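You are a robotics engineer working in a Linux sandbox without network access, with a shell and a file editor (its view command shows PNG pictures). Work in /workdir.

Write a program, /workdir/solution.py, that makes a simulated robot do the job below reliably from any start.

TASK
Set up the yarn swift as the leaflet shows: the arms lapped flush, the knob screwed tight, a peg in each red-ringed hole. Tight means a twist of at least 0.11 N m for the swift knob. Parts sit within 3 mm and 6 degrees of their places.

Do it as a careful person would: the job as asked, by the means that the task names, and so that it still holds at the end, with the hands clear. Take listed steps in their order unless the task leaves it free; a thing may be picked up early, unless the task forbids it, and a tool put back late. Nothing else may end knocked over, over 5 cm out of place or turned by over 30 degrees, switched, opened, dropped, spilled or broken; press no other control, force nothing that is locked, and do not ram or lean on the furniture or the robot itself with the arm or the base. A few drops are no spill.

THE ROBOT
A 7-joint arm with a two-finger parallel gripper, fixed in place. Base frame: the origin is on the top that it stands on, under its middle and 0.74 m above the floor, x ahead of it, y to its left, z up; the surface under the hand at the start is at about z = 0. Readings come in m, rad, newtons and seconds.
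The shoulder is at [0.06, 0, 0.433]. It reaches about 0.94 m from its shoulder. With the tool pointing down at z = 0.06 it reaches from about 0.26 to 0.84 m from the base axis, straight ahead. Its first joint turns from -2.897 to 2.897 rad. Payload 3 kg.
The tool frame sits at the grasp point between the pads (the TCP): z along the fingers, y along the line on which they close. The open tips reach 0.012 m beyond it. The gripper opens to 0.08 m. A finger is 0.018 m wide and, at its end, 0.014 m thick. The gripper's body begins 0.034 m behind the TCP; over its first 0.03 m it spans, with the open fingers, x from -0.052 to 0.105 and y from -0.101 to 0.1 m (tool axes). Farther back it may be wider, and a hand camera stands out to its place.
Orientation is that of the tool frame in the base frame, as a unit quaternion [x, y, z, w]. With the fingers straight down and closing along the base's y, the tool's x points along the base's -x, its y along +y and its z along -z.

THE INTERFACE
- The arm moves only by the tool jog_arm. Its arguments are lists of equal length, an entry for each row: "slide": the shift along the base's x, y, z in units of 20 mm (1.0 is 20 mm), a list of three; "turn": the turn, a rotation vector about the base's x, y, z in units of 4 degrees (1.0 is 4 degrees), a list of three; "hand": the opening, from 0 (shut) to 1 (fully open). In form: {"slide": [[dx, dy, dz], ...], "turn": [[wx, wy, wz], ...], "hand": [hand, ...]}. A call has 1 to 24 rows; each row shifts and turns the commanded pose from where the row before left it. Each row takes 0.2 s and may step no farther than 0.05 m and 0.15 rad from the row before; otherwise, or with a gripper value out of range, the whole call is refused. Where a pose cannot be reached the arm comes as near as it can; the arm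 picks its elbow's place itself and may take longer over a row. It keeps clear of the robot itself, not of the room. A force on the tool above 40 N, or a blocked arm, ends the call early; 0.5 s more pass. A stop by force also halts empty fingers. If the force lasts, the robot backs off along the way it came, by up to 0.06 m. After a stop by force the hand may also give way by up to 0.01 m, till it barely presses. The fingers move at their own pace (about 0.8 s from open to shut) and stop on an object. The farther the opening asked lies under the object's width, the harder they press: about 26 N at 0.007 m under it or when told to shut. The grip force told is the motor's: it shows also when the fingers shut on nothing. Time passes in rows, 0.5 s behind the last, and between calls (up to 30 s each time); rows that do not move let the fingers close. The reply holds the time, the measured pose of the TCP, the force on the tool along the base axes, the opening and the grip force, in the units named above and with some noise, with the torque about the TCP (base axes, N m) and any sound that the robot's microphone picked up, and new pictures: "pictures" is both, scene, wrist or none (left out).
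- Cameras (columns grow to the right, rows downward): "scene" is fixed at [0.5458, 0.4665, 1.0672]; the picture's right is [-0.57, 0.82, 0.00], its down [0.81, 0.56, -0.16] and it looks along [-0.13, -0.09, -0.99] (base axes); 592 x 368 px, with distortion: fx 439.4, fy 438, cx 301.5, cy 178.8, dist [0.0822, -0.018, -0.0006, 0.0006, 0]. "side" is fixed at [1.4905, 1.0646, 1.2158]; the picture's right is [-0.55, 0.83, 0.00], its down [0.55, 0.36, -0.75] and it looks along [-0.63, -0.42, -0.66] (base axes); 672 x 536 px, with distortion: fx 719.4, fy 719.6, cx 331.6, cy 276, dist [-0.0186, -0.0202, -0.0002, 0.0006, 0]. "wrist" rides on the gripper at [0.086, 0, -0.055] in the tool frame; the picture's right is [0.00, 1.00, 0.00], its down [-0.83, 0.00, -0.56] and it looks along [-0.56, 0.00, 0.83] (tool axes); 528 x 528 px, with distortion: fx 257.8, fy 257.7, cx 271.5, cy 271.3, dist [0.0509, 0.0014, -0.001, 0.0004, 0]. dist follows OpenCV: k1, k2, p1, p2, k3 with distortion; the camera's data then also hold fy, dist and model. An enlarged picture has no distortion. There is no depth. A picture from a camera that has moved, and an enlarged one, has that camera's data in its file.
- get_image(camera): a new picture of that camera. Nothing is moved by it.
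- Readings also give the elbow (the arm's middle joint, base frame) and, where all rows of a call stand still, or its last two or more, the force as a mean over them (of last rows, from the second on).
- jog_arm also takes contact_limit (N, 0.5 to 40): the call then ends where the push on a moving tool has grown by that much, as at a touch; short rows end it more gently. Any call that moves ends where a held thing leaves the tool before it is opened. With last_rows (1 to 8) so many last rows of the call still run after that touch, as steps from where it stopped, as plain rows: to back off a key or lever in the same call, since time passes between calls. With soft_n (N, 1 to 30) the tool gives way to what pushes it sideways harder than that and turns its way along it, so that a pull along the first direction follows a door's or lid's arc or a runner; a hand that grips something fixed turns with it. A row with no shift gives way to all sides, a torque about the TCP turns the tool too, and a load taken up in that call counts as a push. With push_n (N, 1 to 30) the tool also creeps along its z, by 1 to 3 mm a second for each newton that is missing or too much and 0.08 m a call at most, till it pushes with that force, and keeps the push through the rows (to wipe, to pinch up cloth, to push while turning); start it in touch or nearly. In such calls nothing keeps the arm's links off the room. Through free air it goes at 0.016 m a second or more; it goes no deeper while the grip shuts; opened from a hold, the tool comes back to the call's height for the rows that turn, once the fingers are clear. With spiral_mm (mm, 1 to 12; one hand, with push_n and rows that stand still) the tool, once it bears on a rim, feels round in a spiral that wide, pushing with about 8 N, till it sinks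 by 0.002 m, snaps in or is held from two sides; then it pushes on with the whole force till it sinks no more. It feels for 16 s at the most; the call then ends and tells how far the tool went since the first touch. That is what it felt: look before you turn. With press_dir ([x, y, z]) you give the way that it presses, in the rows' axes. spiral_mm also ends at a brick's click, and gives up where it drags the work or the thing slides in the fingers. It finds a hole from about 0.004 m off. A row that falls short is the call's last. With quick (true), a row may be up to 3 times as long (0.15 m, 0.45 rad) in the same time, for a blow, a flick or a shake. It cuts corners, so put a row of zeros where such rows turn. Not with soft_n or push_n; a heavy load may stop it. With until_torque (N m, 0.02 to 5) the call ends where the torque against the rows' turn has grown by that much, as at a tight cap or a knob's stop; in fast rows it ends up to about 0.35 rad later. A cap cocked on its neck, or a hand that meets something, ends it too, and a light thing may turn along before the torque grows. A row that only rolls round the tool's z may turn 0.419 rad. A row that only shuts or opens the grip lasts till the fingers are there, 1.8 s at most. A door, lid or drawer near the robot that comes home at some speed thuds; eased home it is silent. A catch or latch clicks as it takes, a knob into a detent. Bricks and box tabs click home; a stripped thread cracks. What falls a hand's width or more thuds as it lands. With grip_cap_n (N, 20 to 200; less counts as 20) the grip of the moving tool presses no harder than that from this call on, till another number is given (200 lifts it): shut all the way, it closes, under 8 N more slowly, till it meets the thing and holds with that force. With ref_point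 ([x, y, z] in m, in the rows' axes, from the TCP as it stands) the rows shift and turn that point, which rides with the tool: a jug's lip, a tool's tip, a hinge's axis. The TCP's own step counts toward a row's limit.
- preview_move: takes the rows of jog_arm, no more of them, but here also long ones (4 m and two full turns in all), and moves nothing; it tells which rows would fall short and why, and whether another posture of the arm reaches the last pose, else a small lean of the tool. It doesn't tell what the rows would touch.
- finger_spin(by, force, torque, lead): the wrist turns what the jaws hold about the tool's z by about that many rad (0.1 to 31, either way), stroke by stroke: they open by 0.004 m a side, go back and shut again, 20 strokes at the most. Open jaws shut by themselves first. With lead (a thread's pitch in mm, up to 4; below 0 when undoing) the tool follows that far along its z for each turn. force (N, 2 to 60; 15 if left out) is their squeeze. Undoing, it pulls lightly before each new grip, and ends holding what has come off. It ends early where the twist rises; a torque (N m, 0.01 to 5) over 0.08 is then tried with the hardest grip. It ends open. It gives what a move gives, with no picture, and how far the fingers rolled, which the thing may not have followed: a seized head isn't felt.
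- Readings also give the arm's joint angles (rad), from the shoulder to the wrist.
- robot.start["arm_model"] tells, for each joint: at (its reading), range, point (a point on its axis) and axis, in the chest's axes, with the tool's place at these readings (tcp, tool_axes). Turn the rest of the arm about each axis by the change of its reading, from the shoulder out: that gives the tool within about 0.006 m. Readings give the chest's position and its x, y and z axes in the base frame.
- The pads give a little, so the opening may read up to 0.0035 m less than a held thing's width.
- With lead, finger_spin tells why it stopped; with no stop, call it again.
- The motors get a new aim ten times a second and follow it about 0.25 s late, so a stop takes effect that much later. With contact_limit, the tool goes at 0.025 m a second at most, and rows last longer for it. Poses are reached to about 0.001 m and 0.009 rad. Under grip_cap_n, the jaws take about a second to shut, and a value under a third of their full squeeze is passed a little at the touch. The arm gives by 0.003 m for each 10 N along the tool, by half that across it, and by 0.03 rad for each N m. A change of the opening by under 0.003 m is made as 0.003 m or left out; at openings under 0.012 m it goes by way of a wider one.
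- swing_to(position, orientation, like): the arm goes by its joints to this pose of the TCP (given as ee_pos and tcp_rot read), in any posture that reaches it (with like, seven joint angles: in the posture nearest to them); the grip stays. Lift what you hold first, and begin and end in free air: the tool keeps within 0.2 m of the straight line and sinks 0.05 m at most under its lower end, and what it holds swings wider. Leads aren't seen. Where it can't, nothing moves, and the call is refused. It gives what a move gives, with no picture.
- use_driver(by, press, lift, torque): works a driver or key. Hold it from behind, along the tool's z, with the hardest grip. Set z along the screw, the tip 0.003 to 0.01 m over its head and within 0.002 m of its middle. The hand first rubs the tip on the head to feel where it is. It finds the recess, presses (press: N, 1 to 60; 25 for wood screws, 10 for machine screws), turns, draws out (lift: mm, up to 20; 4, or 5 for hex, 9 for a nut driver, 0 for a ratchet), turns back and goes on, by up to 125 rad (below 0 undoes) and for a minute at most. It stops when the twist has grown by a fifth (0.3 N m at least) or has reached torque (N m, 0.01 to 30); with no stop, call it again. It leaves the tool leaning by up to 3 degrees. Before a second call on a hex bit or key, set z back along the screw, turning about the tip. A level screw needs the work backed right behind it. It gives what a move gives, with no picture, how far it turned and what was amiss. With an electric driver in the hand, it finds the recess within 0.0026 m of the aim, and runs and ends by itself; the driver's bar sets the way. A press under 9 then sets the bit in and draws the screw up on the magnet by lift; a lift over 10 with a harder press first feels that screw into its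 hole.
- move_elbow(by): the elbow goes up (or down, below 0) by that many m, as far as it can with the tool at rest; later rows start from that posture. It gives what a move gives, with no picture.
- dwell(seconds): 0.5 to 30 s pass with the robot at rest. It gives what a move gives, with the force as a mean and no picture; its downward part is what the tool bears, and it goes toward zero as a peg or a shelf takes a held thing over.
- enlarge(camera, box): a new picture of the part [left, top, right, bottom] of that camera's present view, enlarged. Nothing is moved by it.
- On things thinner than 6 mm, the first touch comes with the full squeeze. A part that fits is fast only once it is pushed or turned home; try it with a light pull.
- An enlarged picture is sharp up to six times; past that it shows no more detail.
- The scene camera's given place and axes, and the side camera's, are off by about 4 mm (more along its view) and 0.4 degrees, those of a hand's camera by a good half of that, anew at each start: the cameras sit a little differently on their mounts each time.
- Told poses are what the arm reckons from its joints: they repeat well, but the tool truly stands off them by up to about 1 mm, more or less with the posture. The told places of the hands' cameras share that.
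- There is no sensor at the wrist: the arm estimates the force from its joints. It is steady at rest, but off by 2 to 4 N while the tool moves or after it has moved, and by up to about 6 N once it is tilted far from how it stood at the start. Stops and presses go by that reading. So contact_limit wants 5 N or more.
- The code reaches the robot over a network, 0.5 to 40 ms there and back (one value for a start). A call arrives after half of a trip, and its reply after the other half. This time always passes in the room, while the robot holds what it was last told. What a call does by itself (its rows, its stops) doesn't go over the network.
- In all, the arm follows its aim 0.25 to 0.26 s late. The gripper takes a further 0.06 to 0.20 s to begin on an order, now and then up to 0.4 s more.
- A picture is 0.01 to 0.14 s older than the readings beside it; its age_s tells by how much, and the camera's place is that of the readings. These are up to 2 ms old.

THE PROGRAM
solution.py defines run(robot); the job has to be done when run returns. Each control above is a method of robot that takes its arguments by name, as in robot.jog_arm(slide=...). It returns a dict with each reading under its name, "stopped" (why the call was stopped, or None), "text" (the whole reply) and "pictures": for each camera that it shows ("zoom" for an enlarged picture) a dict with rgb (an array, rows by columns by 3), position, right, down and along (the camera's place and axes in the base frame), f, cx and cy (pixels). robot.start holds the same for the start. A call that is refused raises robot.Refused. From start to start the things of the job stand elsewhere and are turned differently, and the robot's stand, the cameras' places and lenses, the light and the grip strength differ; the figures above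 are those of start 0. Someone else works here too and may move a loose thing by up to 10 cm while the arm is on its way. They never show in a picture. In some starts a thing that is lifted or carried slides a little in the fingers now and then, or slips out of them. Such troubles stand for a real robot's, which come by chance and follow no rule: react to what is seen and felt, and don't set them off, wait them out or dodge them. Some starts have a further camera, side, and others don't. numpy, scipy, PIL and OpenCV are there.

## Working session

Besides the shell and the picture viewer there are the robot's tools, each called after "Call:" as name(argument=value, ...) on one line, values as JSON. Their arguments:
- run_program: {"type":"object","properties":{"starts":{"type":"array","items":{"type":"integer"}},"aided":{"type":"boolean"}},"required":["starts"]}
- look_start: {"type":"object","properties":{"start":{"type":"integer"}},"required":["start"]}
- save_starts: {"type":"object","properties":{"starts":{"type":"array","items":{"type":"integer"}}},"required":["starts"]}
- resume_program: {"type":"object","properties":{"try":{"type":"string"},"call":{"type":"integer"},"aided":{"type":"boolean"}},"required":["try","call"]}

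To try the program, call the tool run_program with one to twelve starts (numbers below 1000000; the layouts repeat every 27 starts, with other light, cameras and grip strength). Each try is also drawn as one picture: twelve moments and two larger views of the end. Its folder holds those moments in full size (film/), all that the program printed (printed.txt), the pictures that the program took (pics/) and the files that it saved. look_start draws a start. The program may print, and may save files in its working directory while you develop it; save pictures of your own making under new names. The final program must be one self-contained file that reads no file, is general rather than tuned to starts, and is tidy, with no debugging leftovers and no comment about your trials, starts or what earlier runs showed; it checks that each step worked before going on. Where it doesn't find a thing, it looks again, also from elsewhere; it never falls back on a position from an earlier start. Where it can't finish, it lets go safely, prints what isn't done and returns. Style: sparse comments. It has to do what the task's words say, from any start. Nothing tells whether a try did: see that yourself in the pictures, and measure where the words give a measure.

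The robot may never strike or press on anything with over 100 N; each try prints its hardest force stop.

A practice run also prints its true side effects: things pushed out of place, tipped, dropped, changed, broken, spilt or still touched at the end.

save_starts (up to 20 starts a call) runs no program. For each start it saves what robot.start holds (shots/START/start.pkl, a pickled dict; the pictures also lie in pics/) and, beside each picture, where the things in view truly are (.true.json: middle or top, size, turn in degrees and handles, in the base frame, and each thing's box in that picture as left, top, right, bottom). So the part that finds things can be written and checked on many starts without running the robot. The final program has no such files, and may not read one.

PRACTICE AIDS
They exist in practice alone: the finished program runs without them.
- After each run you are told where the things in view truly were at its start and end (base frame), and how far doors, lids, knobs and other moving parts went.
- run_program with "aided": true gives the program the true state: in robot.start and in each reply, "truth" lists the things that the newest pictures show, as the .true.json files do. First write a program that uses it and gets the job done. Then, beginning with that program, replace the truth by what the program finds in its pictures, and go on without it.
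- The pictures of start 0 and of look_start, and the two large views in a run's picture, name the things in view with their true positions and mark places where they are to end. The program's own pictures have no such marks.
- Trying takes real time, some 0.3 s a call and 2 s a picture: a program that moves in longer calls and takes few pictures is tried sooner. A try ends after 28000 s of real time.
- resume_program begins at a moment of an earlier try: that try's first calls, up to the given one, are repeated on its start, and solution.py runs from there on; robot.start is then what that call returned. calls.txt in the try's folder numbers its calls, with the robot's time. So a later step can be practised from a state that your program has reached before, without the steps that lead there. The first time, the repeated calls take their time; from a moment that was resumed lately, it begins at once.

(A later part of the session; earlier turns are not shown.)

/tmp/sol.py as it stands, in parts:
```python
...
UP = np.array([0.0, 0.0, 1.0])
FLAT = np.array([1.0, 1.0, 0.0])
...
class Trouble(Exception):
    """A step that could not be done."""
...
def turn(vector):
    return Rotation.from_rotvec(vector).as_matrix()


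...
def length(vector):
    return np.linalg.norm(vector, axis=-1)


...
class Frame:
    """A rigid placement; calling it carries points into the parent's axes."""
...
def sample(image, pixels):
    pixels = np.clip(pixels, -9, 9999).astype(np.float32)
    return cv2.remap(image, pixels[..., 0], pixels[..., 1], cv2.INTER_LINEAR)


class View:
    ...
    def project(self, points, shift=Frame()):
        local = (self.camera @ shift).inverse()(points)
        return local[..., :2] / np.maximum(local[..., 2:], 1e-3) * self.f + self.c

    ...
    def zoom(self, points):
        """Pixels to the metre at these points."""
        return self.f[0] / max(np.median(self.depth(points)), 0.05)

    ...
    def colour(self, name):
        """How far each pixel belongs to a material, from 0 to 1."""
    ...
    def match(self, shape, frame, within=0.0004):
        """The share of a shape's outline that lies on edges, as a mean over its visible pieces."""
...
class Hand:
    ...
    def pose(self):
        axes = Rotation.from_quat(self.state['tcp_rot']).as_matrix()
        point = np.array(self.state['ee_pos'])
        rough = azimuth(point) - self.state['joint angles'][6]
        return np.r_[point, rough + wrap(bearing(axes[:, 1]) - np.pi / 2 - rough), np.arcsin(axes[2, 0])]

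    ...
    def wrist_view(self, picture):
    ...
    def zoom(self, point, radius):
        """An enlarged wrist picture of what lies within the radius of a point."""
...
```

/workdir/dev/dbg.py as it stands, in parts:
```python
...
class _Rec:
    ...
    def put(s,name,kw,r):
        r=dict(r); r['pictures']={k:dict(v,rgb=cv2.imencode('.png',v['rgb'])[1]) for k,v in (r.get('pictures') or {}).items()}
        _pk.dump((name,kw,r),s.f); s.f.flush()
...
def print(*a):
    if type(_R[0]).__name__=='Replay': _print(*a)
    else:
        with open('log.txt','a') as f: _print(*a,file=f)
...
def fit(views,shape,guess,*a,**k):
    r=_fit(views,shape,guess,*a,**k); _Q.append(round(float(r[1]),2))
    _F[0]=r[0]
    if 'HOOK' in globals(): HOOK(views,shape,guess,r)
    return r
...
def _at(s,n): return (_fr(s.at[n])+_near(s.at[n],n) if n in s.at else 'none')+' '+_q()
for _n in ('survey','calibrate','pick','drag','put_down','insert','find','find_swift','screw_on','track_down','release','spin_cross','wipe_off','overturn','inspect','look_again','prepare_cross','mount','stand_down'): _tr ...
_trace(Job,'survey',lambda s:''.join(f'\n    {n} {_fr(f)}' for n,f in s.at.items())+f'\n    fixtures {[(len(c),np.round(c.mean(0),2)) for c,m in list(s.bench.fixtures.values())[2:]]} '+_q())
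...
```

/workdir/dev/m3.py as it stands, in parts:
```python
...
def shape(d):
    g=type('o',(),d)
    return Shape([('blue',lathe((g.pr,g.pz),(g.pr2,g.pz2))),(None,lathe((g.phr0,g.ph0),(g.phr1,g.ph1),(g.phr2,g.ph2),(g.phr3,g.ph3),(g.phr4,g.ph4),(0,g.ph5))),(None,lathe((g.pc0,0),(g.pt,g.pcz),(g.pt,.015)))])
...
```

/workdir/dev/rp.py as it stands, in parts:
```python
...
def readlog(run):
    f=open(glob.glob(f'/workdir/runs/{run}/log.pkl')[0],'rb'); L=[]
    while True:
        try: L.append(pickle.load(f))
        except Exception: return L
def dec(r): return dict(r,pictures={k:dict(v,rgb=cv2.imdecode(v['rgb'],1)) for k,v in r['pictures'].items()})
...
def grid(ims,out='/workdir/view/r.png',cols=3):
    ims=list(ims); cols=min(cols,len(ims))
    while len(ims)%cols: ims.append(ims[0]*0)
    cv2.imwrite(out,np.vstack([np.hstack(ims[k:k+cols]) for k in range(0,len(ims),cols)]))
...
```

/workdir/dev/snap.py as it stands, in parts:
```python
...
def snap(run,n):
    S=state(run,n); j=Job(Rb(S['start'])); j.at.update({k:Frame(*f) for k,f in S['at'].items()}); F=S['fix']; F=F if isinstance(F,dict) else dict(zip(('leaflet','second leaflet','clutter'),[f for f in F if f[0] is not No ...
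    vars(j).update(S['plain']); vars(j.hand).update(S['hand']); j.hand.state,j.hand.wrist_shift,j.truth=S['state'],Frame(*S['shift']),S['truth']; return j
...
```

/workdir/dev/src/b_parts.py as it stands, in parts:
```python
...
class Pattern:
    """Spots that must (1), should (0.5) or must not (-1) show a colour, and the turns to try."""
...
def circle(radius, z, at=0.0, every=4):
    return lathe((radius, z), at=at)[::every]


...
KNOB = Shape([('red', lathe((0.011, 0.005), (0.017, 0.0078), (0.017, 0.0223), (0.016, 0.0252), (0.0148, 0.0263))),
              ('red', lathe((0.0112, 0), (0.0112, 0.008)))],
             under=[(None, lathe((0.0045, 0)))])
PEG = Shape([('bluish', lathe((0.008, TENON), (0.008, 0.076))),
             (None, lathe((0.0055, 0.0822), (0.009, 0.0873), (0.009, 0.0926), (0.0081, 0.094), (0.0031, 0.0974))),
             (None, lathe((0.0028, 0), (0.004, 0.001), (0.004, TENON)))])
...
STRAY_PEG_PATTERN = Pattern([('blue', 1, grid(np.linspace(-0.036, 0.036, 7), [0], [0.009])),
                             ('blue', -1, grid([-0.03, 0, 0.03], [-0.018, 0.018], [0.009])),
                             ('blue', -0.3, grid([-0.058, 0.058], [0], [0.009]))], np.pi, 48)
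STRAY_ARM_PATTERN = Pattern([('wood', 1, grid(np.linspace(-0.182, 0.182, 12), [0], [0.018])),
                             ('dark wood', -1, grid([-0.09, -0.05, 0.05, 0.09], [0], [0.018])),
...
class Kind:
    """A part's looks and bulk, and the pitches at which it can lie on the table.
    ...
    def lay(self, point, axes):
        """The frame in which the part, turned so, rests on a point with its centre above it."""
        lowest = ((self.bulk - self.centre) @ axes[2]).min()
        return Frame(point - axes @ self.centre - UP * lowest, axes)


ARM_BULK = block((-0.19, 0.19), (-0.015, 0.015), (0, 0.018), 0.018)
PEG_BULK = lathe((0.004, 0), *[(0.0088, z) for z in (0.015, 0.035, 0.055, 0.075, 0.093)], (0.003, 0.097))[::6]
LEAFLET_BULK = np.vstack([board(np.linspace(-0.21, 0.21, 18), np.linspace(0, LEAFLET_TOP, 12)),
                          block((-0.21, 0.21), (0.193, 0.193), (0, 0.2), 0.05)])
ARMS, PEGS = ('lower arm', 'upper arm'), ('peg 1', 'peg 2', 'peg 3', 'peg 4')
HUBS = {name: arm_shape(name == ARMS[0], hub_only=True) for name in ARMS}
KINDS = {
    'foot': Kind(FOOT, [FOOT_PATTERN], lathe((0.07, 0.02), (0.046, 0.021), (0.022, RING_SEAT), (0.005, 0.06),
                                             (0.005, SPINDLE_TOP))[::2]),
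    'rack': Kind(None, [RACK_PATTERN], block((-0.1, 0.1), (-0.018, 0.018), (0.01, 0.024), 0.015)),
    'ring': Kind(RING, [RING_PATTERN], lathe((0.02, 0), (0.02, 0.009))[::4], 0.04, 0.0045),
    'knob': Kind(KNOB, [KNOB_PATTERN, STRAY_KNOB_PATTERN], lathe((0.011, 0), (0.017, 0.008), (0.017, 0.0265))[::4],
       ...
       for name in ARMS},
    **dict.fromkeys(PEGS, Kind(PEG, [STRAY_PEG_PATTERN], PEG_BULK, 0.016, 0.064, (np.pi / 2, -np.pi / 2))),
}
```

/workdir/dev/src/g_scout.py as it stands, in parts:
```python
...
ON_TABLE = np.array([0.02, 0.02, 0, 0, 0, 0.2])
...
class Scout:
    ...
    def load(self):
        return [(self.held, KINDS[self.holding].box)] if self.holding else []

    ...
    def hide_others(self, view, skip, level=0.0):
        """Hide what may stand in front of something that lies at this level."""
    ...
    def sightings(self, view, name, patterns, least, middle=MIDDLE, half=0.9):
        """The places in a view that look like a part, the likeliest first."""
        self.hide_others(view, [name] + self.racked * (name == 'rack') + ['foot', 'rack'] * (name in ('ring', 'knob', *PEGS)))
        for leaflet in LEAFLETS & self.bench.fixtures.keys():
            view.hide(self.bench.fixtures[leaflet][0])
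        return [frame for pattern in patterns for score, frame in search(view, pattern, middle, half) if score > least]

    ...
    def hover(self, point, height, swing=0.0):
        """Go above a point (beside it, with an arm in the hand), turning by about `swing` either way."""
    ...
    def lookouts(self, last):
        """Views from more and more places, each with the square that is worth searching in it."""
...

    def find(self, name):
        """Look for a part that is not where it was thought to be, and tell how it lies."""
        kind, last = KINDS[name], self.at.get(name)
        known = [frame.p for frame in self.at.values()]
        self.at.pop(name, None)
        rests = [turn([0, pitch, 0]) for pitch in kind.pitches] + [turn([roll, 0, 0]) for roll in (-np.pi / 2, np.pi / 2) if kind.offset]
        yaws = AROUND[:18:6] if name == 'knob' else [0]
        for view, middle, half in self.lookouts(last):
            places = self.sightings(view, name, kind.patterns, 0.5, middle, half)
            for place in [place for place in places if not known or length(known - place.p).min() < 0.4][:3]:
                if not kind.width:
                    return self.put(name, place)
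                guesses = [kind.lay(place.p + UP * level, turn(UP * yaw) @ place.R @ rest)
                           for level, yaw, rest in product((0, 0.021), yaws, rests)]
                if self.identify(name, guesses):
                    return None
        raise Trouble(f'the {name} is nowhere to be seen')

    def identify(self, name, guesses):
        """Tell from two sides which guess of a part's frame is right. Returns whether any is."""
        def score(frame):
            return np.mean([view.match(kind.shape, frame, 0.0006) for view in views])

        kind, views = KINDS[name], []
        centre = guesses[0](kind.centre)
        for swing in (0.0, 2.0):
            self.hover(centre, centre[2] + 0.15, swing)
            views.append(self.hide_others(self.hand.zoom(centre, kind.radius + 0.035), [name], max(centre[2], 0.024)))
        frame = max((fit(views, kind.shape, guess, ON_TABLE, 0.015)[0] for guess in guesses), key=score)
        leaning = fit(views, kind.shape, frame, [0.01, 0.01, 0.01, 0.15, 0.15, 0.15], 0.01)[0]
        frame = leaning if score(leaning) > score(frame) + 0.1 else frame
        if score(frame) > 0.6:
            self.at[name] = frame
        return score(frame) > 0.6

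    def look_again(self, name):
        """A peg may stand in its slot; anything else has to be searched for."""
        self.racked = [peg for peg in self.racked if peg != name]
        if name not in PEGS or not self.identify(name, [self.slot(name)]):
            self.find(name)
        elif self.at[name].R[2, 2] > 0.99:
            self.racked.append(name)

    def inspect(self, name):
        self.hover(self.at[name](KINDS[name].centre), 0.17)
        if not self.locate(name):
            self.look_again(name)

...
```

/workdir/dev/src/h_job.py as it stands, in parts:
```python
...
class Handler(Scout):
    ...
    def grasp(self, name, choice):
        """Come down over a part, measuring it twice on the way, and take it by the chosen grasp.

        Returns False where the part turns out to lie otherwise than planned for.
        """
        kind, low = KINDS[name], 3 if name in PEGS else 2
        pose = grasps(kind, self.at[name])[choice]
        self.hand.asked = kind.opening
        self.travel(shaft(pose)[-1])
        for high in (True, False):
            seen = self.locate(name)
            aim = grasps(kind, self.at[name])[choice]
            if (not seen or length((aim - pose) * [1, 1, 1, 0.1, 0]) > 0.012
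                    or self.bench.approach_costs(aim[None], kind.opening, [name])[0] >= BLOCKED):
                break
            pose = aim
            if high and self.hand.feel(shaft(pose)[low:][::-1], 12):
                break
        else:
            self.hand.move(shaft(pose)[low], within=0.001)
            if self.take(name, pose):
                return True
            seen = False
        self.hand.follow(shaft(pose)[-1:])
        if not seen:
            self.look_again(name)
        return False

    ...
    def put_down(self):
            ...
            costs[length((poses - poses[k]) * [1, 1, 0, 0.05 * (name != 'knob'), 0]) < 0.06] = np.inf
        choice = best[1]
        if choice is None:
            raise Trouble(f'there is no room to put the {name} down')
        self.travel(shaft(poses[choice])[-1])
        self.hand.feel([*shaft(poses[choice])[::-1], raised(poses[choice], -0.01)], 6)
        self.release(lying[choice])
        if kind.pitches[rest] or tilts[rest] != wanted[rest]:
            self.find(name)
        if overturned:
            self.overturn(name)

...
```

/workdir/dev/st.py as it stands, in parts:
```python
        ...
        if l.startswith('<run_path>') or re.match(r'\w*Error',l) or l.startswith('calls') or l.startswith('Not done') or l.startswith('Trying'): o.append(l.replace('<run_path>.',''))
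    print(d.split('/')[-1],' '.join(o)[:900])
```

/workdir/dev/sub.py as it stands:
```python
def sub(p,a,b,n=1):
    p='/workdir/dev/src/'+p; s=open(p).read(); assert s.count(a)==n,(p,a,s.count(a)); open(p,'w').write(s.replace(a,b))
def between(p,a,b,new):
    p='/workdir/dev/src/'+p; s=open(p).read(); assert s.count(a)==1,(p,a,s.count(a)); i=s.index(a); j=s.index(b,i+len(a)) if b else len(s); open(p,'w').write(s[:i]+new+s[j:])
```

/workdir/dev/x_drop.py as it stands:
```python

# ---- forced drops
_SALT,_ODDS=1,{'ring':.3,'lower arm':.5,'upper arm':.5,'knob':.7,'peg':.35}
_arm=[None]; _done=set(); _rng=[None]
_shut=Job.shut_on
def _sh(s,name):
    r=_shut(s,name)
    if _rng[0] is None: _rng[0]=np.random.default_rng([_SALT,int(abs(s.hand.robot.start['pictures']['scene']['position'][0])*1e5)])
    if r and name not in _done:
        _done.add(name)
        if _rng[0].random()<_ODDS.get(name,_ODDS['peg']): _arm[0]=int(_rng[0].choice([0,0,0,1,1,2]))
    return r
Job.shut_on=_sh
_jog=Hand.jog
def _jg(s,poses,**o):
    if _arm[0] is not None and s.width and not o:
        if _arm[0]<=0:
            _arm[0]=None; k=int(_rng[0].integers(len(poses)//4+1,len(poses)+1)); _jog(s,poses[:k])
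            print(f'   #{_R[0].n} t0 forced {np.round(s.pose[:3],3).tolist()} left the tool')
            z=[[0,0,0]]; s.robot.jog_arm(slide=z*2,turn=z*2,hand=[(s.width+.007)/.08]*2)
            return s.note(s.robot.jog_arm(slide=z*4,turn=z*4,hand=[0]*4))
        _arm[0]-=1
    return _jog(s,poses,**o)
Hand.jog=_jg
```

```bash
cd /workdir/dev; python3 st.py $(ls /workdir/runs | tail -1 | cut -c1-3)
```

```text
034_start1 |ring#46 inspect(lower arm)#80 |lower arm#88 |upper arm#124 DROP#143[0.306, -0.222, 0.182] Trying again: a part slipped out of the fingers look_again(upper arm)#148 find(upper arm)#148 find_swift()#161 |upper arm#170 |knob#215 DROP#234[0.717, 0.17, 0.14] Trying again: a part slipped out of the fingers look_again(knob)#239 find(knob)#239 find_swift()#255 |knob#262 |peg 4#294 DROP#309[0.726, 0.302, 0.153] Trying again: a part slipped out of the fingers look_again(peg 4)#314 find_swift()#324 |peg 4#333 SLID#357[-2.5 -0.6 77.9;-0.6] wipe_off(peg 4)#363 find_swift()#375 |peg 3#396 DROP#415[0.426, 0.104, 0.155] SLID#420[-6.5 -0.1 82.2;7.2] SLID#424[3.2 -0.6 96.5;-3.8] SLID#428[-0.6 -0.9 103.2;0.3] wipe_off(peg 3)#434 |peg 2#442 |peg 1#474 SLID#496[-36.6 -0.1 56.9;32.7] calls 511 t 864.9 cpu 105
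034_start10 |ring#41 inspect(lower arm)#72 |lower arm#79 DROP#98[0.386, 0.08, 0.106] Trying again: a part slipped out of the fingers look_again(lower arm)#103 find(lower arm)#103 find_swift()#117 |lower arm#123 DROP#142[0.3875, 0.0796, 0.1701] Trying again: a part slipped out of the fingers look_again(lower arm)#145 find(lower arm)#145 find_swift()#159 |lower arm#166 inspect(lower arm)#166 spin_cross()#172 drag(lower arm)#172 inspect(lower arm)#180 no-locate#183 look_again(lower arm)#183 find(lower arm)#183 |upper arm#236 |knob#277 SLID#302[3. 0.3 20.1;-19.5] SLID#312[4. 0.3 19.6;-21.5] |peg 1#328 SLID#351[-1.4 0.1 76.4;-0.1] wipe_off(peg 1)#357 |peg 2#365 |peg 3#400 |peg 4#436 calls 477 t 817.9 cpu 100
034_start13 MOVED(swift foot)#10 find(foot)#33 |ring#73 inspect(lower arm)#107 |lower arm#114 DROP#129[0.411, -0.666, 0.14] Trying again: a part slipped out of the fingers look_again(lower arm)#134 find(lower arm)#134 find_swift()#148 |lower arm#154 |upper arm#199 inspect(upper arm)#199 spin_cross()#208 drag(upper arm)#208 inspect(upper arm)#216 |knob#262 DROP#278[0.469, -0.092, 0.072] Trying again: a part slipped out of the fingers look_again(knob)#283 find(knob)#283 find_swift()#296 |knob#304 |peg 1#337 |peg 2#371 DROP#386[0.35, -0.212, 0.116] DROP#389[0.3502, -0.2113, 0.1496] Trying again: a part slipped out of the fingers look_again(peg 2)#392 find_swift()#402 |peg 2#410 |peg 3#443 DROP#457[0.35, -0.168, 0.117] DROP#460[0.3496, -0.1688, 0.1514] Trying again: a part slipped out of the fingers look_again(peg 3)#463 find_swift()#474 |peg 3#482 |peg 4#517 calls 559 t 953.9 cpu 126
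034_start17 |ring#46 inspect(lower arm)#77 |lower arm#84 |upper arm#129 DROP#148[0.76, -0.341, 0.148] Trying again: a part slipped out of the fingers look_again(upper arm)#153 find(upper arm)#153 find_swift()#169 |upper arm#177 |knob#219 DROP#238[0.415, 0.217, 0.097] Trying again: a part slipped out of the fingers look_again(knob)#243 find(knob)#243 find_swift()#258 |knob#266 |peg 1#298 |peg 2#332 |peg 3#368 |peg 4#405 calls 443 t 769.7 cpu 88
034_start21 find(rack)#8 |ring#47 inspect(lower arm)#81 |lower arm#88 DROP#107[0.684, -0.171, 0.139] Trying again: a part slipped out of the fingers look_again(lower arm)#112 find(lower arm)#112 find_swift()#125 |lower arm#132 DROP#149[0.6828, -0.1717, 0.1046] Trying again: a part slipped out of the fingers look_again(lower arm)#152 find(lower arm)#152 find_swift()#165 |lower arm#172 SLID#196[32.9 -0.1 13.6;0.] SLID#201[32.9 -0.1 13.6;0.] |upper arm#212 |knob#256 DROP#273[0.29, -0.032, 0.068] Trying again: a part slipped out of the fingers look_again(knob)#278 find(knob)#278 find_swift()#291 |knob#298 |peg 1#335 DROP#353[0.333, -0.081, 0.154] SLID#359[-11.8 1.3 66.9;11.1] SLID#372[-9.9 0.2 68.2;7.9] SLID#385[-6.8 0.3 69.6;10.3] SLID#398[-12.2 0. 74.7;12.6] SLID#410[-11. -0. 89.5;6.3] SLID#414[-11.2 -0. 89.5;6.5] SLID#426[-13.2 0. 94.8;8.1] SLID#438[-15.6 0.2 100.4;10.2] wipe_off(peg 1)#444 |peg 2#45
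034_start3 |ring#48 inspect(lower arm)#76 |lower arm#84 DROP#99[0.3309, -0.1663, 0.09] Trying again: a part slipped out of the fingers look_again(lower arm)#102 find(lower arm)#102 find_swift()#117 |lower arm#125 |upper arm#166 SLID#192[25.8 0. 26.5;21.8] |knob#208 DROP#224[0.688, -0.064, 0.111] Trying again: a part slipped out of the fingers look_again(knob)#229 find(knob)#229 find_swift()#243 |knob#250 |peg 1#283 DROP#300[0.631, 0.136, 0.169] Trying again: a part slipped out of the fingers look_again(peg 1)#305 find_swift()#316 |peg 1#323 |peg 2#358 |peg 4#393 |peg 3#427 calls 466 t 814.4 cpu 104
034_start30 |ring#41 DROP#56[0.695, 0.033, 0.091] Trying again: a part slipped out of the fingers look_again(ring)#61 find(ring)#61 find_swift()#74 |ring#80 inspect(lower arm)#114 |lower arm#121 DROP#138[0.388, -0.199, 0.066] Trying again: a part slipped out of the fingers look_again(lower arm)#143 find(lower arm)#143 find_swift()#158 |lower arm#166 |upper arm#205 SLID#231[25.5 0.2 27.7;22.9] |knob#248 DROP#266[0.484, 0.024, 0.117] Trying again: a part slipped out of the fingers find_swift()#282 |knob#286 SLID#303[-0.3 0.2 20.4;0.1] |peg 1#314 DROP#329[0.63, 0.136, 0.138] Trying again: a part slipped out of the fingers look_again(peg 1)#334 no-identify#345 find(peg 1)#345 find_swift()#358 |peg 2#365 DROP#381[0.662, 0.169, 0.17] Trying again: a part slipped out of the fingers look_again(peg 2)#386 find_swift()#396 |peg 2#403 |peg 4#438 DROP#455[0.725, 0.232, 0.168] Trying again: a part slipped out of
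034_start38 |ring#42 inspect(lower arm)#73 |lower arm#80 DROP#98[0.17, -0.298, 0.104] Trying again: a part slipped out of the fingers look_again(lower arm)#103 find(lower arm)#103 find_swift()#116 |lower arm#123 |upper arm#163 SLID#187[30.1 0.1 21.4;11.7] |knob#203 MOVED(swift knob)#212 no-locate#214 look_again(knob)#215 find(knob)#215 DROP#241[0.811, 0.171, 0.11] Trying again: a part slipped out of the fingers look_again(knob)#246 find(knob)#246 find_swift()#259 |knob#269 |peg 1#306 DROP#329[0.462, -0.274, 0.154] SLID#335![-0.6 -0. 68.9;-0.1] MOVED(swift foot)#345 SLID#348![-0.6 -0. 68.9;-0.1] SLID#361![-0.6 -0. 68.9;-0.1] SLID#373![-0.6 -0. 68.9;-0.1] MOVED(swift foot)#383 SLID#386[10.8 -0.6 80.8;-15.5] MOVED(swift foot)#387 SLID#396[0. -0.1 89.3;-2.8] SLID#400[-2.4 0.4 99.;0.] wipe_off(peg 1)#406 |peg 2#414 DROP#432[0.662, 0.166, 0.17] Trying again: a part slipped out of the fingers look_again(pe
034_start4 |ring#45 inspect(lower arm)#78 |lower arm#86 DROP#103[0.645, 0.352, 0.053] Trying again: a part slipped out of the fingers look_again(lower arm)#108 find(lower arm)#108 find_swift()#123 |lower arm#131 |upper arm#173 inspect(upper arm)#173 spin_cross()#182 drag(upper arm)#182 inspect(upper arm)#193 |knob#240 DROP#255[0.405, 0.501, 0.059] Trying again: a part slipped out of the fingers look_again(knob)#260 find(knob)#260 find_swift()#273 |knob#280 SLID#301[-1.4 -0. 21.;6.4] |peg 4#315 |peg 3#347 DROP#362[0.165, 0.308, 0.169] Trying again: a part slipped out of the fingers look_again(peg 3)#367 find_swift()#378 |peg 3#385 no-locate#391 look_again(peg 3)#392 no-identify#402 find(peg 3)#402 no-identify#419 spin_cross()#419 find_swift()#431 no-identify#496 no-identify#507 no-identify#530 no-identify#552 Trouble: the peg 3 is nowhere to be seen Not done: the peg 3 is nowhere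 to be seen. Not fit
034_start5 |ring#38 no-locate#47 look_again(ring)#48 find(ring)#48 inspect(lower arm)#92 |lower arm#100 DROP#114[0.5054, 0.4618, 0.0746] Trying again: a part slipped out of the fingers look_again(lower arm)#117 find(lower arm)#117 find_swift()#130 |lower arm#137 |upper arm#189 DROP#210[0.803, 0.295, 0.106] Trying again: a part slipped out of the fingers look_again(upper arm)#215 find(upper arm)#215 find_swift()#233 |upper arm#241 |knob#284 |peg 4#320 |peg 3#355 |peg 2#391 |peg 1#427 calls 467 t 830.6 cpu 98
034_start8 |ring#51 inspect(lower arm)#92 |lower arm#100 DROP#116[0.299, -0.5814, 0.1052] Trying again: a part slipped out of the fingers look_again(lower arm)#119 find(lower arm)#119 find_swift()#133 |lower arm#140 |upper arm#180 DROP#198[0.35, -0.699, 0.105] Trying again: a part slipped out of the fingers look_again(upper arm)#203 find(upper arm)#203 find_swift()#216 |upper arm#225 SLID#251[32.3 0.2 14.6;-0.2] |knob#268 DROP#291[0.3, 0.105, 0.111] Trying again: a part slipped out of the fingers look_again(knob)#296 find(knob)#296 find_swift()#310 |knob#320 SLID#344[0.1 0.1 20.1;-0.4] |peg 1#355 DROP#374[0.555, -0.345, 0.155] SLID#379[-18.1 0.6 85.3;14.1] SLID#386[-20.9 0.7 100.6;12.9] wipe_off(peg 1)#399 |peg 2#407 |peg 4#444 DROP#461[0.308, 0.03, 0.131] Trying again: a part slipped out of the fingers REACH#464 look_again(peg 4)#466 no-identify#477 find(peg 4)#477 find_swift()#492 |peg 4#501 insp
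034_start9 find(rack)#7 |ring#46 DROP#62[0.481, 0.122, 0.14] Trying again: a part slipped out of the fingers look_again(ring)#67 find(ring)#67 find_swift()#81 |ring#87 inspect(lower arm)#118 |lower arm#127 |upper arm#163 DROP#181[0.704, -0.405, 0.104] Trying again: a part slipped out of the fingers look_again(upper arm)#186 find(upper arm)#186 find_swift()#199 |upper arm#208 |knob#250 DROP#269[0.342, 0.163, 0.098] Trying again: a part slipped out of the fingers look_again(knob)#274 find(knob)#274 find_swift()#289 |knob#297 |peg 1#330 DROP#344[0.352, 0.032, 0.168] Trying again: a part slipped out of the fingers look_again(peg 1)#349 no-identify#359 find(peg 1)#359 no-identify#372 no-identify#399 spin_cross()#399 find_swift()#408 no-identify#431 no-identify#475 no-identify#498 no-identify#559 Trouble: the peg 1 is nowhere to be seen Not done: the peg 1 is nowhere to be seen. Not fitted: peg 1, peg 2,
```

```bash
cd /workdir/dev; for s in 4 8 9 21 30; do echo == $s; grep -a "forced\|identify\|> find\[\|> put_down\|> drag\|> pick\[.peg" /workdir/runs/034_start$s/log.txt | tail -9 | cut -c1-170; done; cat > q.py <<'E'
import rp,numpy as np,cv2
ims=[]
for s in (4,8,9,21,30):
    L=rp.readlog(f'034_start{s}'); ns=[int(l.split('#')[1].split()[0]) for l in open(f'/workdir/runs/034_start{s}/log.txt') if 'identify' in l and 'False' in l]
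    Z=[n for n,(name,kw,r) in enumerate(L) if 'zoom' in r['pictures']]
    k=len(ns)-1
    while k and ns[k]-ns[k-1]<90: k-=1
    pick=[z for z in Z if z<=ns[k]][-2:]+[z for z in Z if z>ns[k]][:2]
    for n in (pick+pick)[:4]:
        v=rp.dec(L[n][2])['pictures']['zoom']; im=cv2.resize(v['rgb'][:,:,::-1],(300,300)).copy(); im=np.uint8((im/255)**.7*255); cv2.putText(im,f'{s} #{n}',(4,16),0,.5,(0,255,255),1); ims.append(im)
ims=[ims[4*c+r] for r in range(4) for c in range(5)]
rp.grid(ims,cols=5)
E
python3 q.py
```

```text
== 4
  identify['peg 3'] #378 -> True [164.7 307.9  24.3] y10.4 t[ 0.2 -0.1] up [ 0.0036 -0.0011  1.    ] truth [0.165, 0.308, 0.072] y-178.0 t0 q0.93
 > pick['peg 3'] #385 t715.2
   identify['peg 3'] #402 -> False [164.7 307.9  24.3] y10.4 t[ 0.2 -0.1] up [ 0.0036 -0.0011  1.    ] truth [0.165, 0.308, 0.072] y-178.0 t0 q0.46
   > find['peg 3'] #402 t745.1
    identify['peg 3'] #419 -> False none q0.2
    identify['peg 3'] #496 -> False none q0.14
    identify['peg 3'] #507 -> False none q0.14
    identify['peg 3'] #530 -> False none q0.19
    identify['peg 3'] #552 -> False none q0.14
== 8
 > pick['peg 3'] #676 t1130.1
   #691 t0 forced [0.36, -0.021, 0.17] left the tool
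  identify['peg 3'] #707 -> False [361.8 -22.1   0. ] y0.0 t[0. 0.] up [0. 0. 1.] truth [0.359, -0.022, 0.048] y93.0 t0 q0.09
  > find['peg 3'] #707 t1181.5
   identify['peg 3'] #733 -> False none q0.09
   identify['peg 3'] #787 -> False none q0.14
   identify['peg 3'] #815 -> False none q0.1
   identify['peg 3'] #881 -> False none q0.16
   identify['peg 3'] #892 -> False none q0.1
== 9
   #344 t0 forced [0.352, 0.032, 0.168] left the tool
  identify['peg 1'] #359 -> False [351.8  33.4   0. ] y0.0 t[0. 0.] up [0. 0. 1.] truth [0.365, 0.044, 0.023] y129.0 t66 q0.11
  > find['peg 1'] #359 t667.2
   identify['peg 1'] #372 -> False none q0.22
   identify['peg 1'] #399 -> False none q0.35
   identify['peg 1'] #431 -> False none q0.32
   identify['peg 1'] #475 -> False none q0.57
   identify['peg 1'] #498 -> False none q0.28
   identify['peg 1'] #559 -> False none q0.11
== 21
   #353 t0 forced [0.333, -0.081, 0.154] left the tool
 > pick['peg 2'] #452 t778.1
 > pick['peg 3'] #484 t824.3
 > pick['peg 4'] #518 t873.5
   #535 t0 forced [0.291, 0.181, 0.168] left the tool
  identify['peg 4'] #550 -> False [290.8 181.9   0. ] y0.0 t[0. 0.] up [0. 0. 1.] truth [0.29, 0.181, 0.048] y135.0 t0 q0.16
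  > find['peg 4'] #550 t926.1
   identify['peg 4'] #629 -> False none q0.15
   identify['peg 4'] #658 -> False none q0.18
== 30
     identify['peg 1'] #606 -> False [688.4  90.5  31.8] y-50.6 t[ 41.8 -36.7] up [ 0.7303 -0.64   -0.2388] truth [0.665, 0.092, 0.019] y9.0 t103 q0.16
     > find['peg 1'] #606 t1017.1
      identify['peg 1'] #621 -> False none q0.41
      identify['peg 1'] #644 -> False none q0.41
      identify['peg 1'] #680 -> False none q0.38
      identify['peg 1'] #719 -> False none q0.28
      identify['peg 1'] #777 -> False none q0.39
      identify['peg 1'] #797 -> False none q0.36
      identify['peg 1'] #820 -> False none q0.42
```

View /workdir/view/r.png

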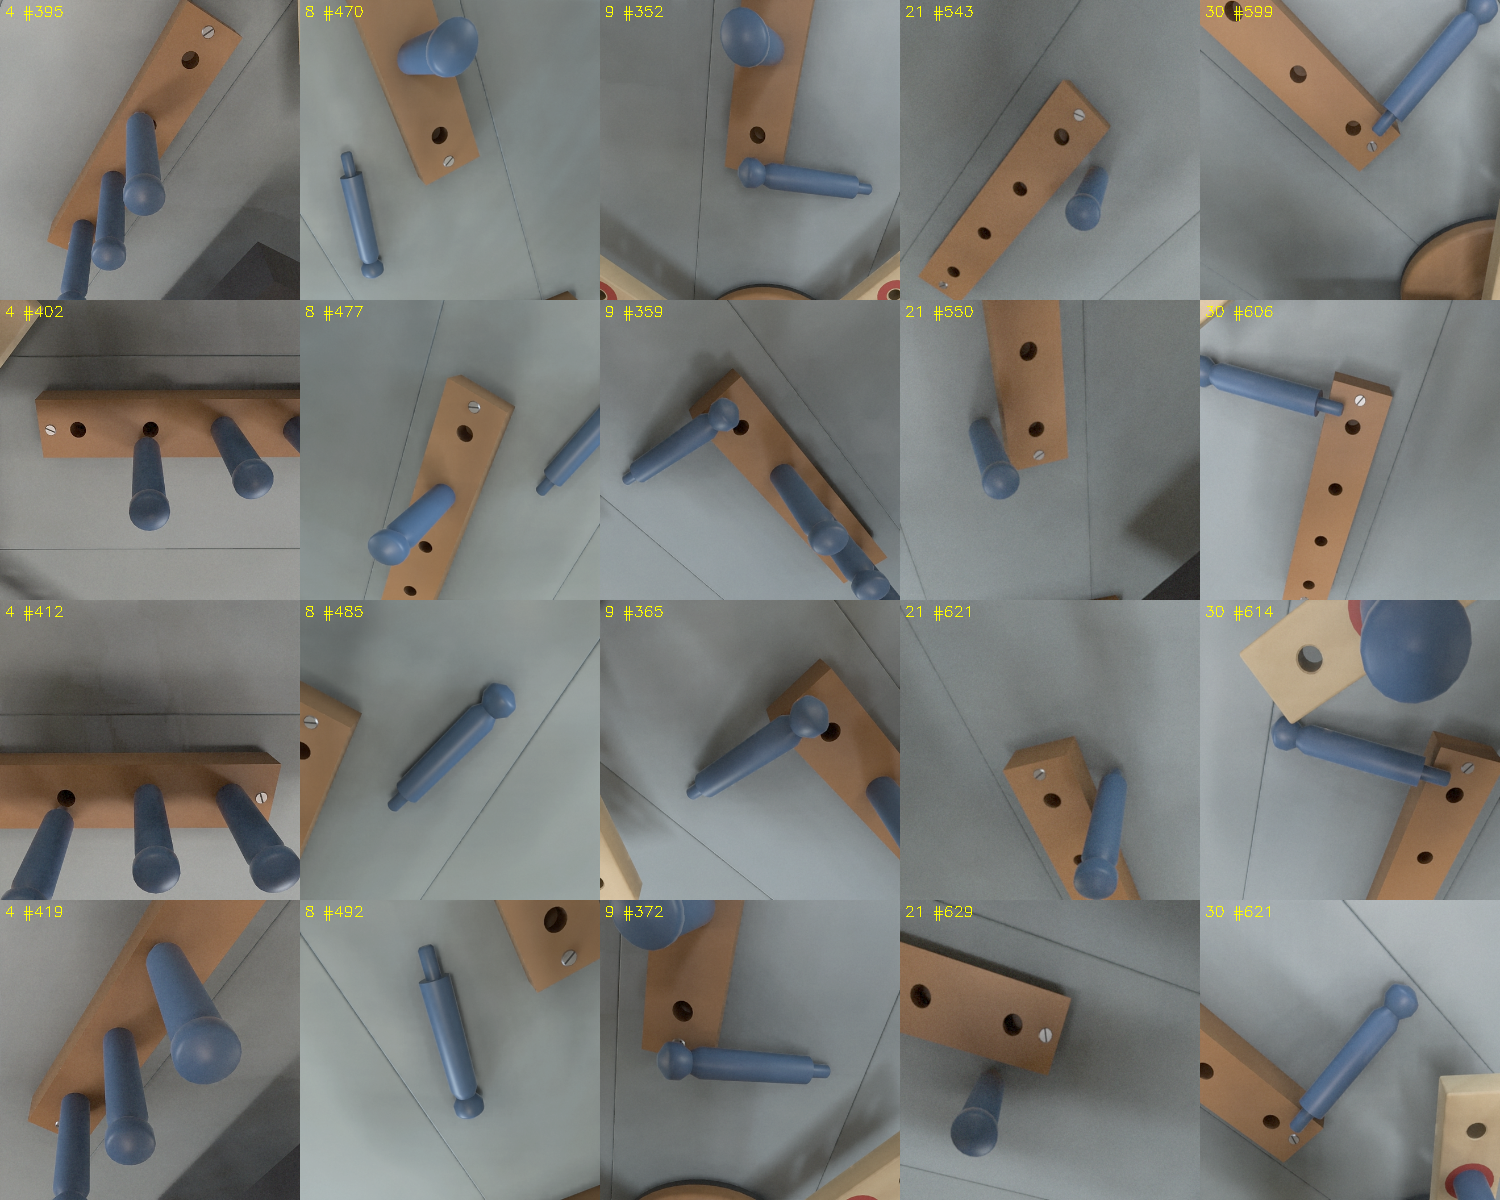

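```bash
cd /workdir/dev; cat > p.py <<'E'
from sub import *
between('g_scout.py',"    def find(self, name):","    def inspect(","""    def find(self, name):
        \"\"\"Look for a part that is not where it was thought to be, and tell how it lies.\"\"\"
        kind, last = KINDS[name], self.at.get(name)
        known = [frame.p for frame in self.at.values()]
        self.at.pop(name, None)
        self.racked = [peg for peg in self.racked if peg != name]
        if name in PEGS and self.identify(name, self.trace_peg(last(kind.centre))):
            return None
        for view, middle, half in self.lookouts(last):
            places = self.sightings(view, name, kind.patterns, 0.5, middle, half)
            for place in [place for place in places if not known or length(known - place.p).min() < 0.4][:3]:
                if not kind.width:
                    return self.put(name, place)
                if self.identify(name, self.trace_peg(place.p) if name in PEGS else kind.rests(place)):
                    return None
        raise Trouble(f'the {name} is nowhere to be seen')

    def trace_peg(self, point):
        \"\"\"The frames, head or tenon first, of a stray rod near a point that looks blue from three sides.\"\"\"
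        def blueness(points):
            return sum(sample(field, view.project(points.reshape(len(points), -1, 3))) for view, field in fields)

        fields = []
        for swing in (0.0, 1.5, 3.0):
            self.hover(point, 0.24, swing)
            view = self.hide_others(self.hand.look(), [name for name in self.at if name not in PEGS])
            blue = np.uint8(view.colour('blue') * view.seen > 0.5)
            other = self.hide_others(view, ['foot', 'rack']).seen * (1 - blue)
            fields.append((view, np.minimum(cv2.distanceTransform(blue, cv2.DIST_L2, 3), 6) - 4 * other))
        cells = point * FLAT + grid(*[np.arange(-30, 30) * 0.004] * 2, np.arange(2, 32) * 0.004)
        centres = cells[np.argsort(-blueness(cells.reshape(60, -1, 3)).ravel())[:400]]
        axes = Rotation.random(600, 0).as_matrix()
        rods = centres[:, None, None] + axes[:, None, :, 2] * np.linspace(-0.036, 0.042, 7)[:, None]
        scores = blueness(rods).reshape(rods.shape[:3]).mean(2) - 99 * (rods[..., 2].min(2) < 0.002)
        k, turned = np.unravel_index(np.argmax(scores), scores.shape)
        frame, centre = Frame(centres[k], axes[turned]), KINDS[PEGS[0]].centre
        return [frame @ Frame(R=turn([0, pitch, 0])) @ Frame(-centre) for pitch in (0, np.pi) if scores.max() > 4]

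    def identify(self, name, guesses):
        \"\"\"Tell from two sides which guess of a part's frame is right. Returns whether any is.\"\"\"
        def score(frame):
            return np.mean([view.match(kind.shape, frame, 0.0006) for view in views])

        if not guesses:
            return False
        kind, views = KINDS[name], []
        centre = guesses[0](kind.centre)
        for swing in (0.0, 2.0):
            self.hover(centre, centre[2] + 0.15, swing)
            views.append(self.hide_others(self.hand.zoom(centre, kind.radius + 0.035), [name], max(centre[2], 0.024)))
        level = sorted((fit(views, kind.shape, guess, ON_TABLE, 0.015)[0] for guess in guesses), key=score)
        leaning = max((fit(views, kind.shape, frame, [0.01] * 3 + [0.15] * 3, 0.01)[0] for frame in level[-2:]), key=score)
        frame = leaning if score(leaning) > score(level[-1]) + 0.1 else level[-1]
        lowest = frame(kind.bulk)[:, 2].min()
        if score(frame) > 0.6:
            self.at[name] = Frame(-UP * lowest * (lowest < 0.002)) @ frame
        return score(frame) > 0.6

""")
sub('g_scout.py',"self.look_again(name)","self.find(name)")
sub('h_job.py',"self.look_again(name)","self.find(name)",2)
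sub('b_parts.py',"""        return Frame(point - axes @ self.centre - UP * lowest, axes)
""","""        return Frame(point - axes @ self.centre - UP * lowest, axes)

    def rests(self, place):
        \"\"\"The frames in which the part may lie at a place, on the table or on the foot.\"\"\"
        tips = [(0, pitch, 0) for pitch in self.pitches] + [(roll, 0, 0) for roll in (-np.pi / 2, np.pi / 2) if self.offset]
        yaws = np.arange(3 if self.shape is KNOB else 1) * np.pi / 3
        return [self.lay(place.p + UP * level, turn(UP * yaw) @ place.R @ turn(tip)) for level, yaw, tip in product((0, 0.021), yaws, tips)]
""")
sub('b_parts.py',"STRAY_ARM_PATTERN = ","""STANDING_PEG_PATTERN = Pattern([('blue', 1, circle(0.003, 0.05)), ('blue', -1, circle(0.04, 0.05))])
STRAY_ARM_PATTERN = """)
sub('b_parts.py',"Kind(PEG, [STRAY_PEG_PATTERN],","Kind(PEG, [STRAY_PEG_PATTERN, STANDING_PEG_PATTERN],")
E
python3 p.py; sed -i "s/'look_again',//" dbg.py; python3 - <<'E'
s=open('x_drop.py').read()
s=s.replace("_SALT,_ODDS=1,{'ring':.3,'lower arm':.5,'upper arm':.5,'knob':.7,'peg':.35}","_SALT,_ODDS=2,{'ring':0,'lower arm':0,'upper arm':0,'knob':0,'peg':1}")
s=s.replace("slide=z*2,turn=z*2,hand=[(s.width+.007)/.08]*2","slide=z*4,turn=z*4,hand=[(s.width+.012)/.08]*4")
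s=s.replace("k=int(_rng[0].integers(len(poses)//4+1,len(poses)+1))","k=int(_rng[0].integers(len(poses)//3+1,len(poses)+1))")
open('x_drop.py','w').write(s)
s=open('st.py').read()
s=s.replace("print(d.split('/')[-1],' '.join(o)[:900])","print(d.split('/')[-1],re.sub(r' find_swift\\(\\)#\\d+|Trying again: a part slipped out of the fingers |inspect\\(lower arm\\)#\\d+ ','',' '.join(o))[:1100])")
open('st.py','w').write(s)
E
cat > q.py <<'E'
from snap import *
import rp,time
# offline check of trace_peg on recorded wide views
for run,n0 in (('034_start9',349),('034_start21',540),('034_start4',367),('034_start8',696)):
    f=open(f'/workdir/runs/{run}/states.pkl','rb'); ns=[]
    while f.peek(1):
        m,k,S=pickle.load(f)
        if k=='track_down': ns.append(m)
    j=snap(run,ns[-1]); L=rp.readlog(run); T=None; P=[]
    for n in range(ns[-1],len(L)):
        if 'ee_pos' in L[n][2]: st=L[n][2]
        if 'wrist' in L[n][2]['pictures'] and L[n][2]['pictures']['wrist']['position'][2]>.25 and length((np.array(st['ee_pos'])-j.hand.pose[:3])*FLAT)<.12: P.append((st,rp.dec(L[n][2])['pictures']['wrist']))
    print(run,len(P),[np.round(p['position'],2).tolist() for _,p in P[:3]]); P=(P*3)[:3]; pt=j.hand.pose[:3]
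    def look():
        s,p=P.pop(0); j.hand.state=s; return j.hand.wrist_view(p)
    j.hover=lambda *a:0; j.hand.look=look; t=time.time()
    print([(f(KINDS['peg 1'].centre),f.R[:,2]) for f in j.trace_peg(pt)][:1],time.time()-t)
E
python3 q.py
```

```text
034_start9 2 [[0.38, -0.05, 0.36], [0.29, 0.04, 0.36]]
[(array([0.353, 0.029, 0.04 ]), array([-0.015, -0.296,  0.955]))] 0.5486102104187012
034_start21 2 [[0.35, 0.12, 0.36], [0.27, 0.27, 0.35]]
[(array([0.292, 0.182, 0.064]), array([-0.055,  0.005, -0.998]))] 0.41829800605773926
034_start4 2 [[0.16, 0.22, 0.35], [0.16, 0.22, 0.36]]
[(array([0.167, 0.305, 0.12 ]), array([-0.   ,  0.341, -0.94 ]))] 0.41399192810058594
034_start8 2 [[0.47, -0.02, 0.36], [0.38, -0.11, 0.36]]
[(array([ 0.358, -0.021,  0.048]), array([ 0.005, -0.031,  1.   ]))] 0.4066886901855469
```

```bash
cd /workdir/dev; wc -l src/*.py; cat x_drop.py; cat build.py; cat st.py
```

```text
   79 src/a_head.py
  138 src/b_parts.py
  229 src/c_view.py
  135 src/d_body.py
  139 src/e_hand.py
  177 src/f_bench.py
  397 src/g_scout.py
  424 src/h_job.py
 1718 total

# ---- forced drops
_SALT,_ODDS=2,{'ring':0,'lower arm':0,'upper arm':0,'knob':0,'peg':1}
_arm=[None]; _done=set(); _rng=[None]
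_shut=Job.shut_on
def _sh(s,name):
    r=_shut(s,name)
    if _rng[0] is None: _rng[0]=np.random.default_rng([_SALT,int(abs(s.hand.robot.start['pictures']['scene']['position'][0])*1e5)])
    if r and name not in _done:
        _done.add(name)
        if _rng[0].random()<_ODDS.get(name,_ODDS['peg']): _arm[0]=int(_rng[0].choice([0,0,0,1,1,2]))
    return r
Job.shut_on=_sh
_jog=Hand.jog
def _jg(s,poses,**o):
    if _arm[0] is not None and s.width and not o:
        if _arm[0]<=0:
            _arm[0]=None; k=int(_rng[0].integers(len(poses)//3+1,len(poses)+1)); _jog(s,poses[:k])
            print(f'   #{_R[0].n} t0 forced {np.round(s.pose[:3],3).tolist()} left the tool')
            z=[[0,0,0]]; s.robot.jog_arm(slide=z*4,turn=z*4,hand=[(s.width+.012)/.08]*4)
            return s.note(s.robot.jog_arm(slide=z*4,turn=z*4,hand=[0]*4))
        _arm[0]-=1
    return _jog(s,poses,**o)
Hand.jog=_jg
import glob,sys
src=''.join(open(f).read() for f in sorted(glob.glob('/workdir/dev/src/*.py'))).rstrip('\n')+'\n'
def load():
    g={}; open('/tmp/sol.py','w').write(src); exec(compile(src,'/tmp/sol.py','exec'),g); return g
if __name__=='__main__':
    extra=''.join(open('/workdir/dev/'+a).read() for a in sys.argv[1:])
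    open('/workdir/solution.py','w').write(src+extra); print(src.count('\n'),'lines')
import sys,glob,re
for a in sys.argv[1:]:
  for d in sorted(glob.glob(f'/workdir/runs/{a}*')):
    try: T=open(d+'/log.txt').read().split('\n')
    except Exception: continue
    o=[]; cur=''
    for l in T:
        m=re.search(r"> (pick|find|find_swift|drag|put_down|look_again|overturn|inspect|spin_cross|wipe_off)\[(.*?)\] #(\d+)",l)
        if m and m[1]=='pick': cur=m[2].strip("'"); first=None; o.append(f'|{cur}#{m[3]}')
        elif m: o.append(f"{m[1]}({m[2].strip(chr(39))})#{m[3]}")
        m=re.search(r"measure_held\[\] #(\d+) -> (\w+) \[(.*?)\] up \[(.*?)\] q\[(.*?)\]",l)
        if m:
            n=len(m[5].split(','))
            if n>1 or m[2]=='False': o.append(f'SLID#{m[1]}{"" if m[2]=="True" else "!"}[{" ".join(m[3].split())};{m[4].split()[0]}]')
        m=re.search(r"#(\d+) MOVED (.*?) \[.*\] \[(.*)\]",l)
        if m and float(m[3].split(',')[2])<(.02 if 'foot' not in m[2] else 1): o.append(f'MOVED({m[2]})#{m[1]}')
        m=re.search(r"#(\d+) t\S+ (\w+) (\[.*?\]).*left the tool",l)
        if m: o.append(f'DROP#{m[1]}{m[3]}')
        m=re.search(r"(locate|measure_foot|measure_cross|leave|identify)\[.*?\] #(\d+) -> False",l)
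        if m: o.append(f'no-{m[1]}#{m[2]}')
        if 'out of reach' in l or 'cannot reach' in l: o.append('REACH'+l.split()[0])
        if l.startswith('<run_path>') or re.match(r'\w*Error',l) or l.startswith('calls') or l.startswith('Not done') or l.startswith('Trying'): o.append(l.replace('<run_path>.',''))
    print(d.split('/')[-1],re.sub(r' find_swift\(\)#\d+|Trying again: a part slipped out of the fingers |inspect\(lower arm\)#\d+ ','',' '.join(o))[:1100])
```

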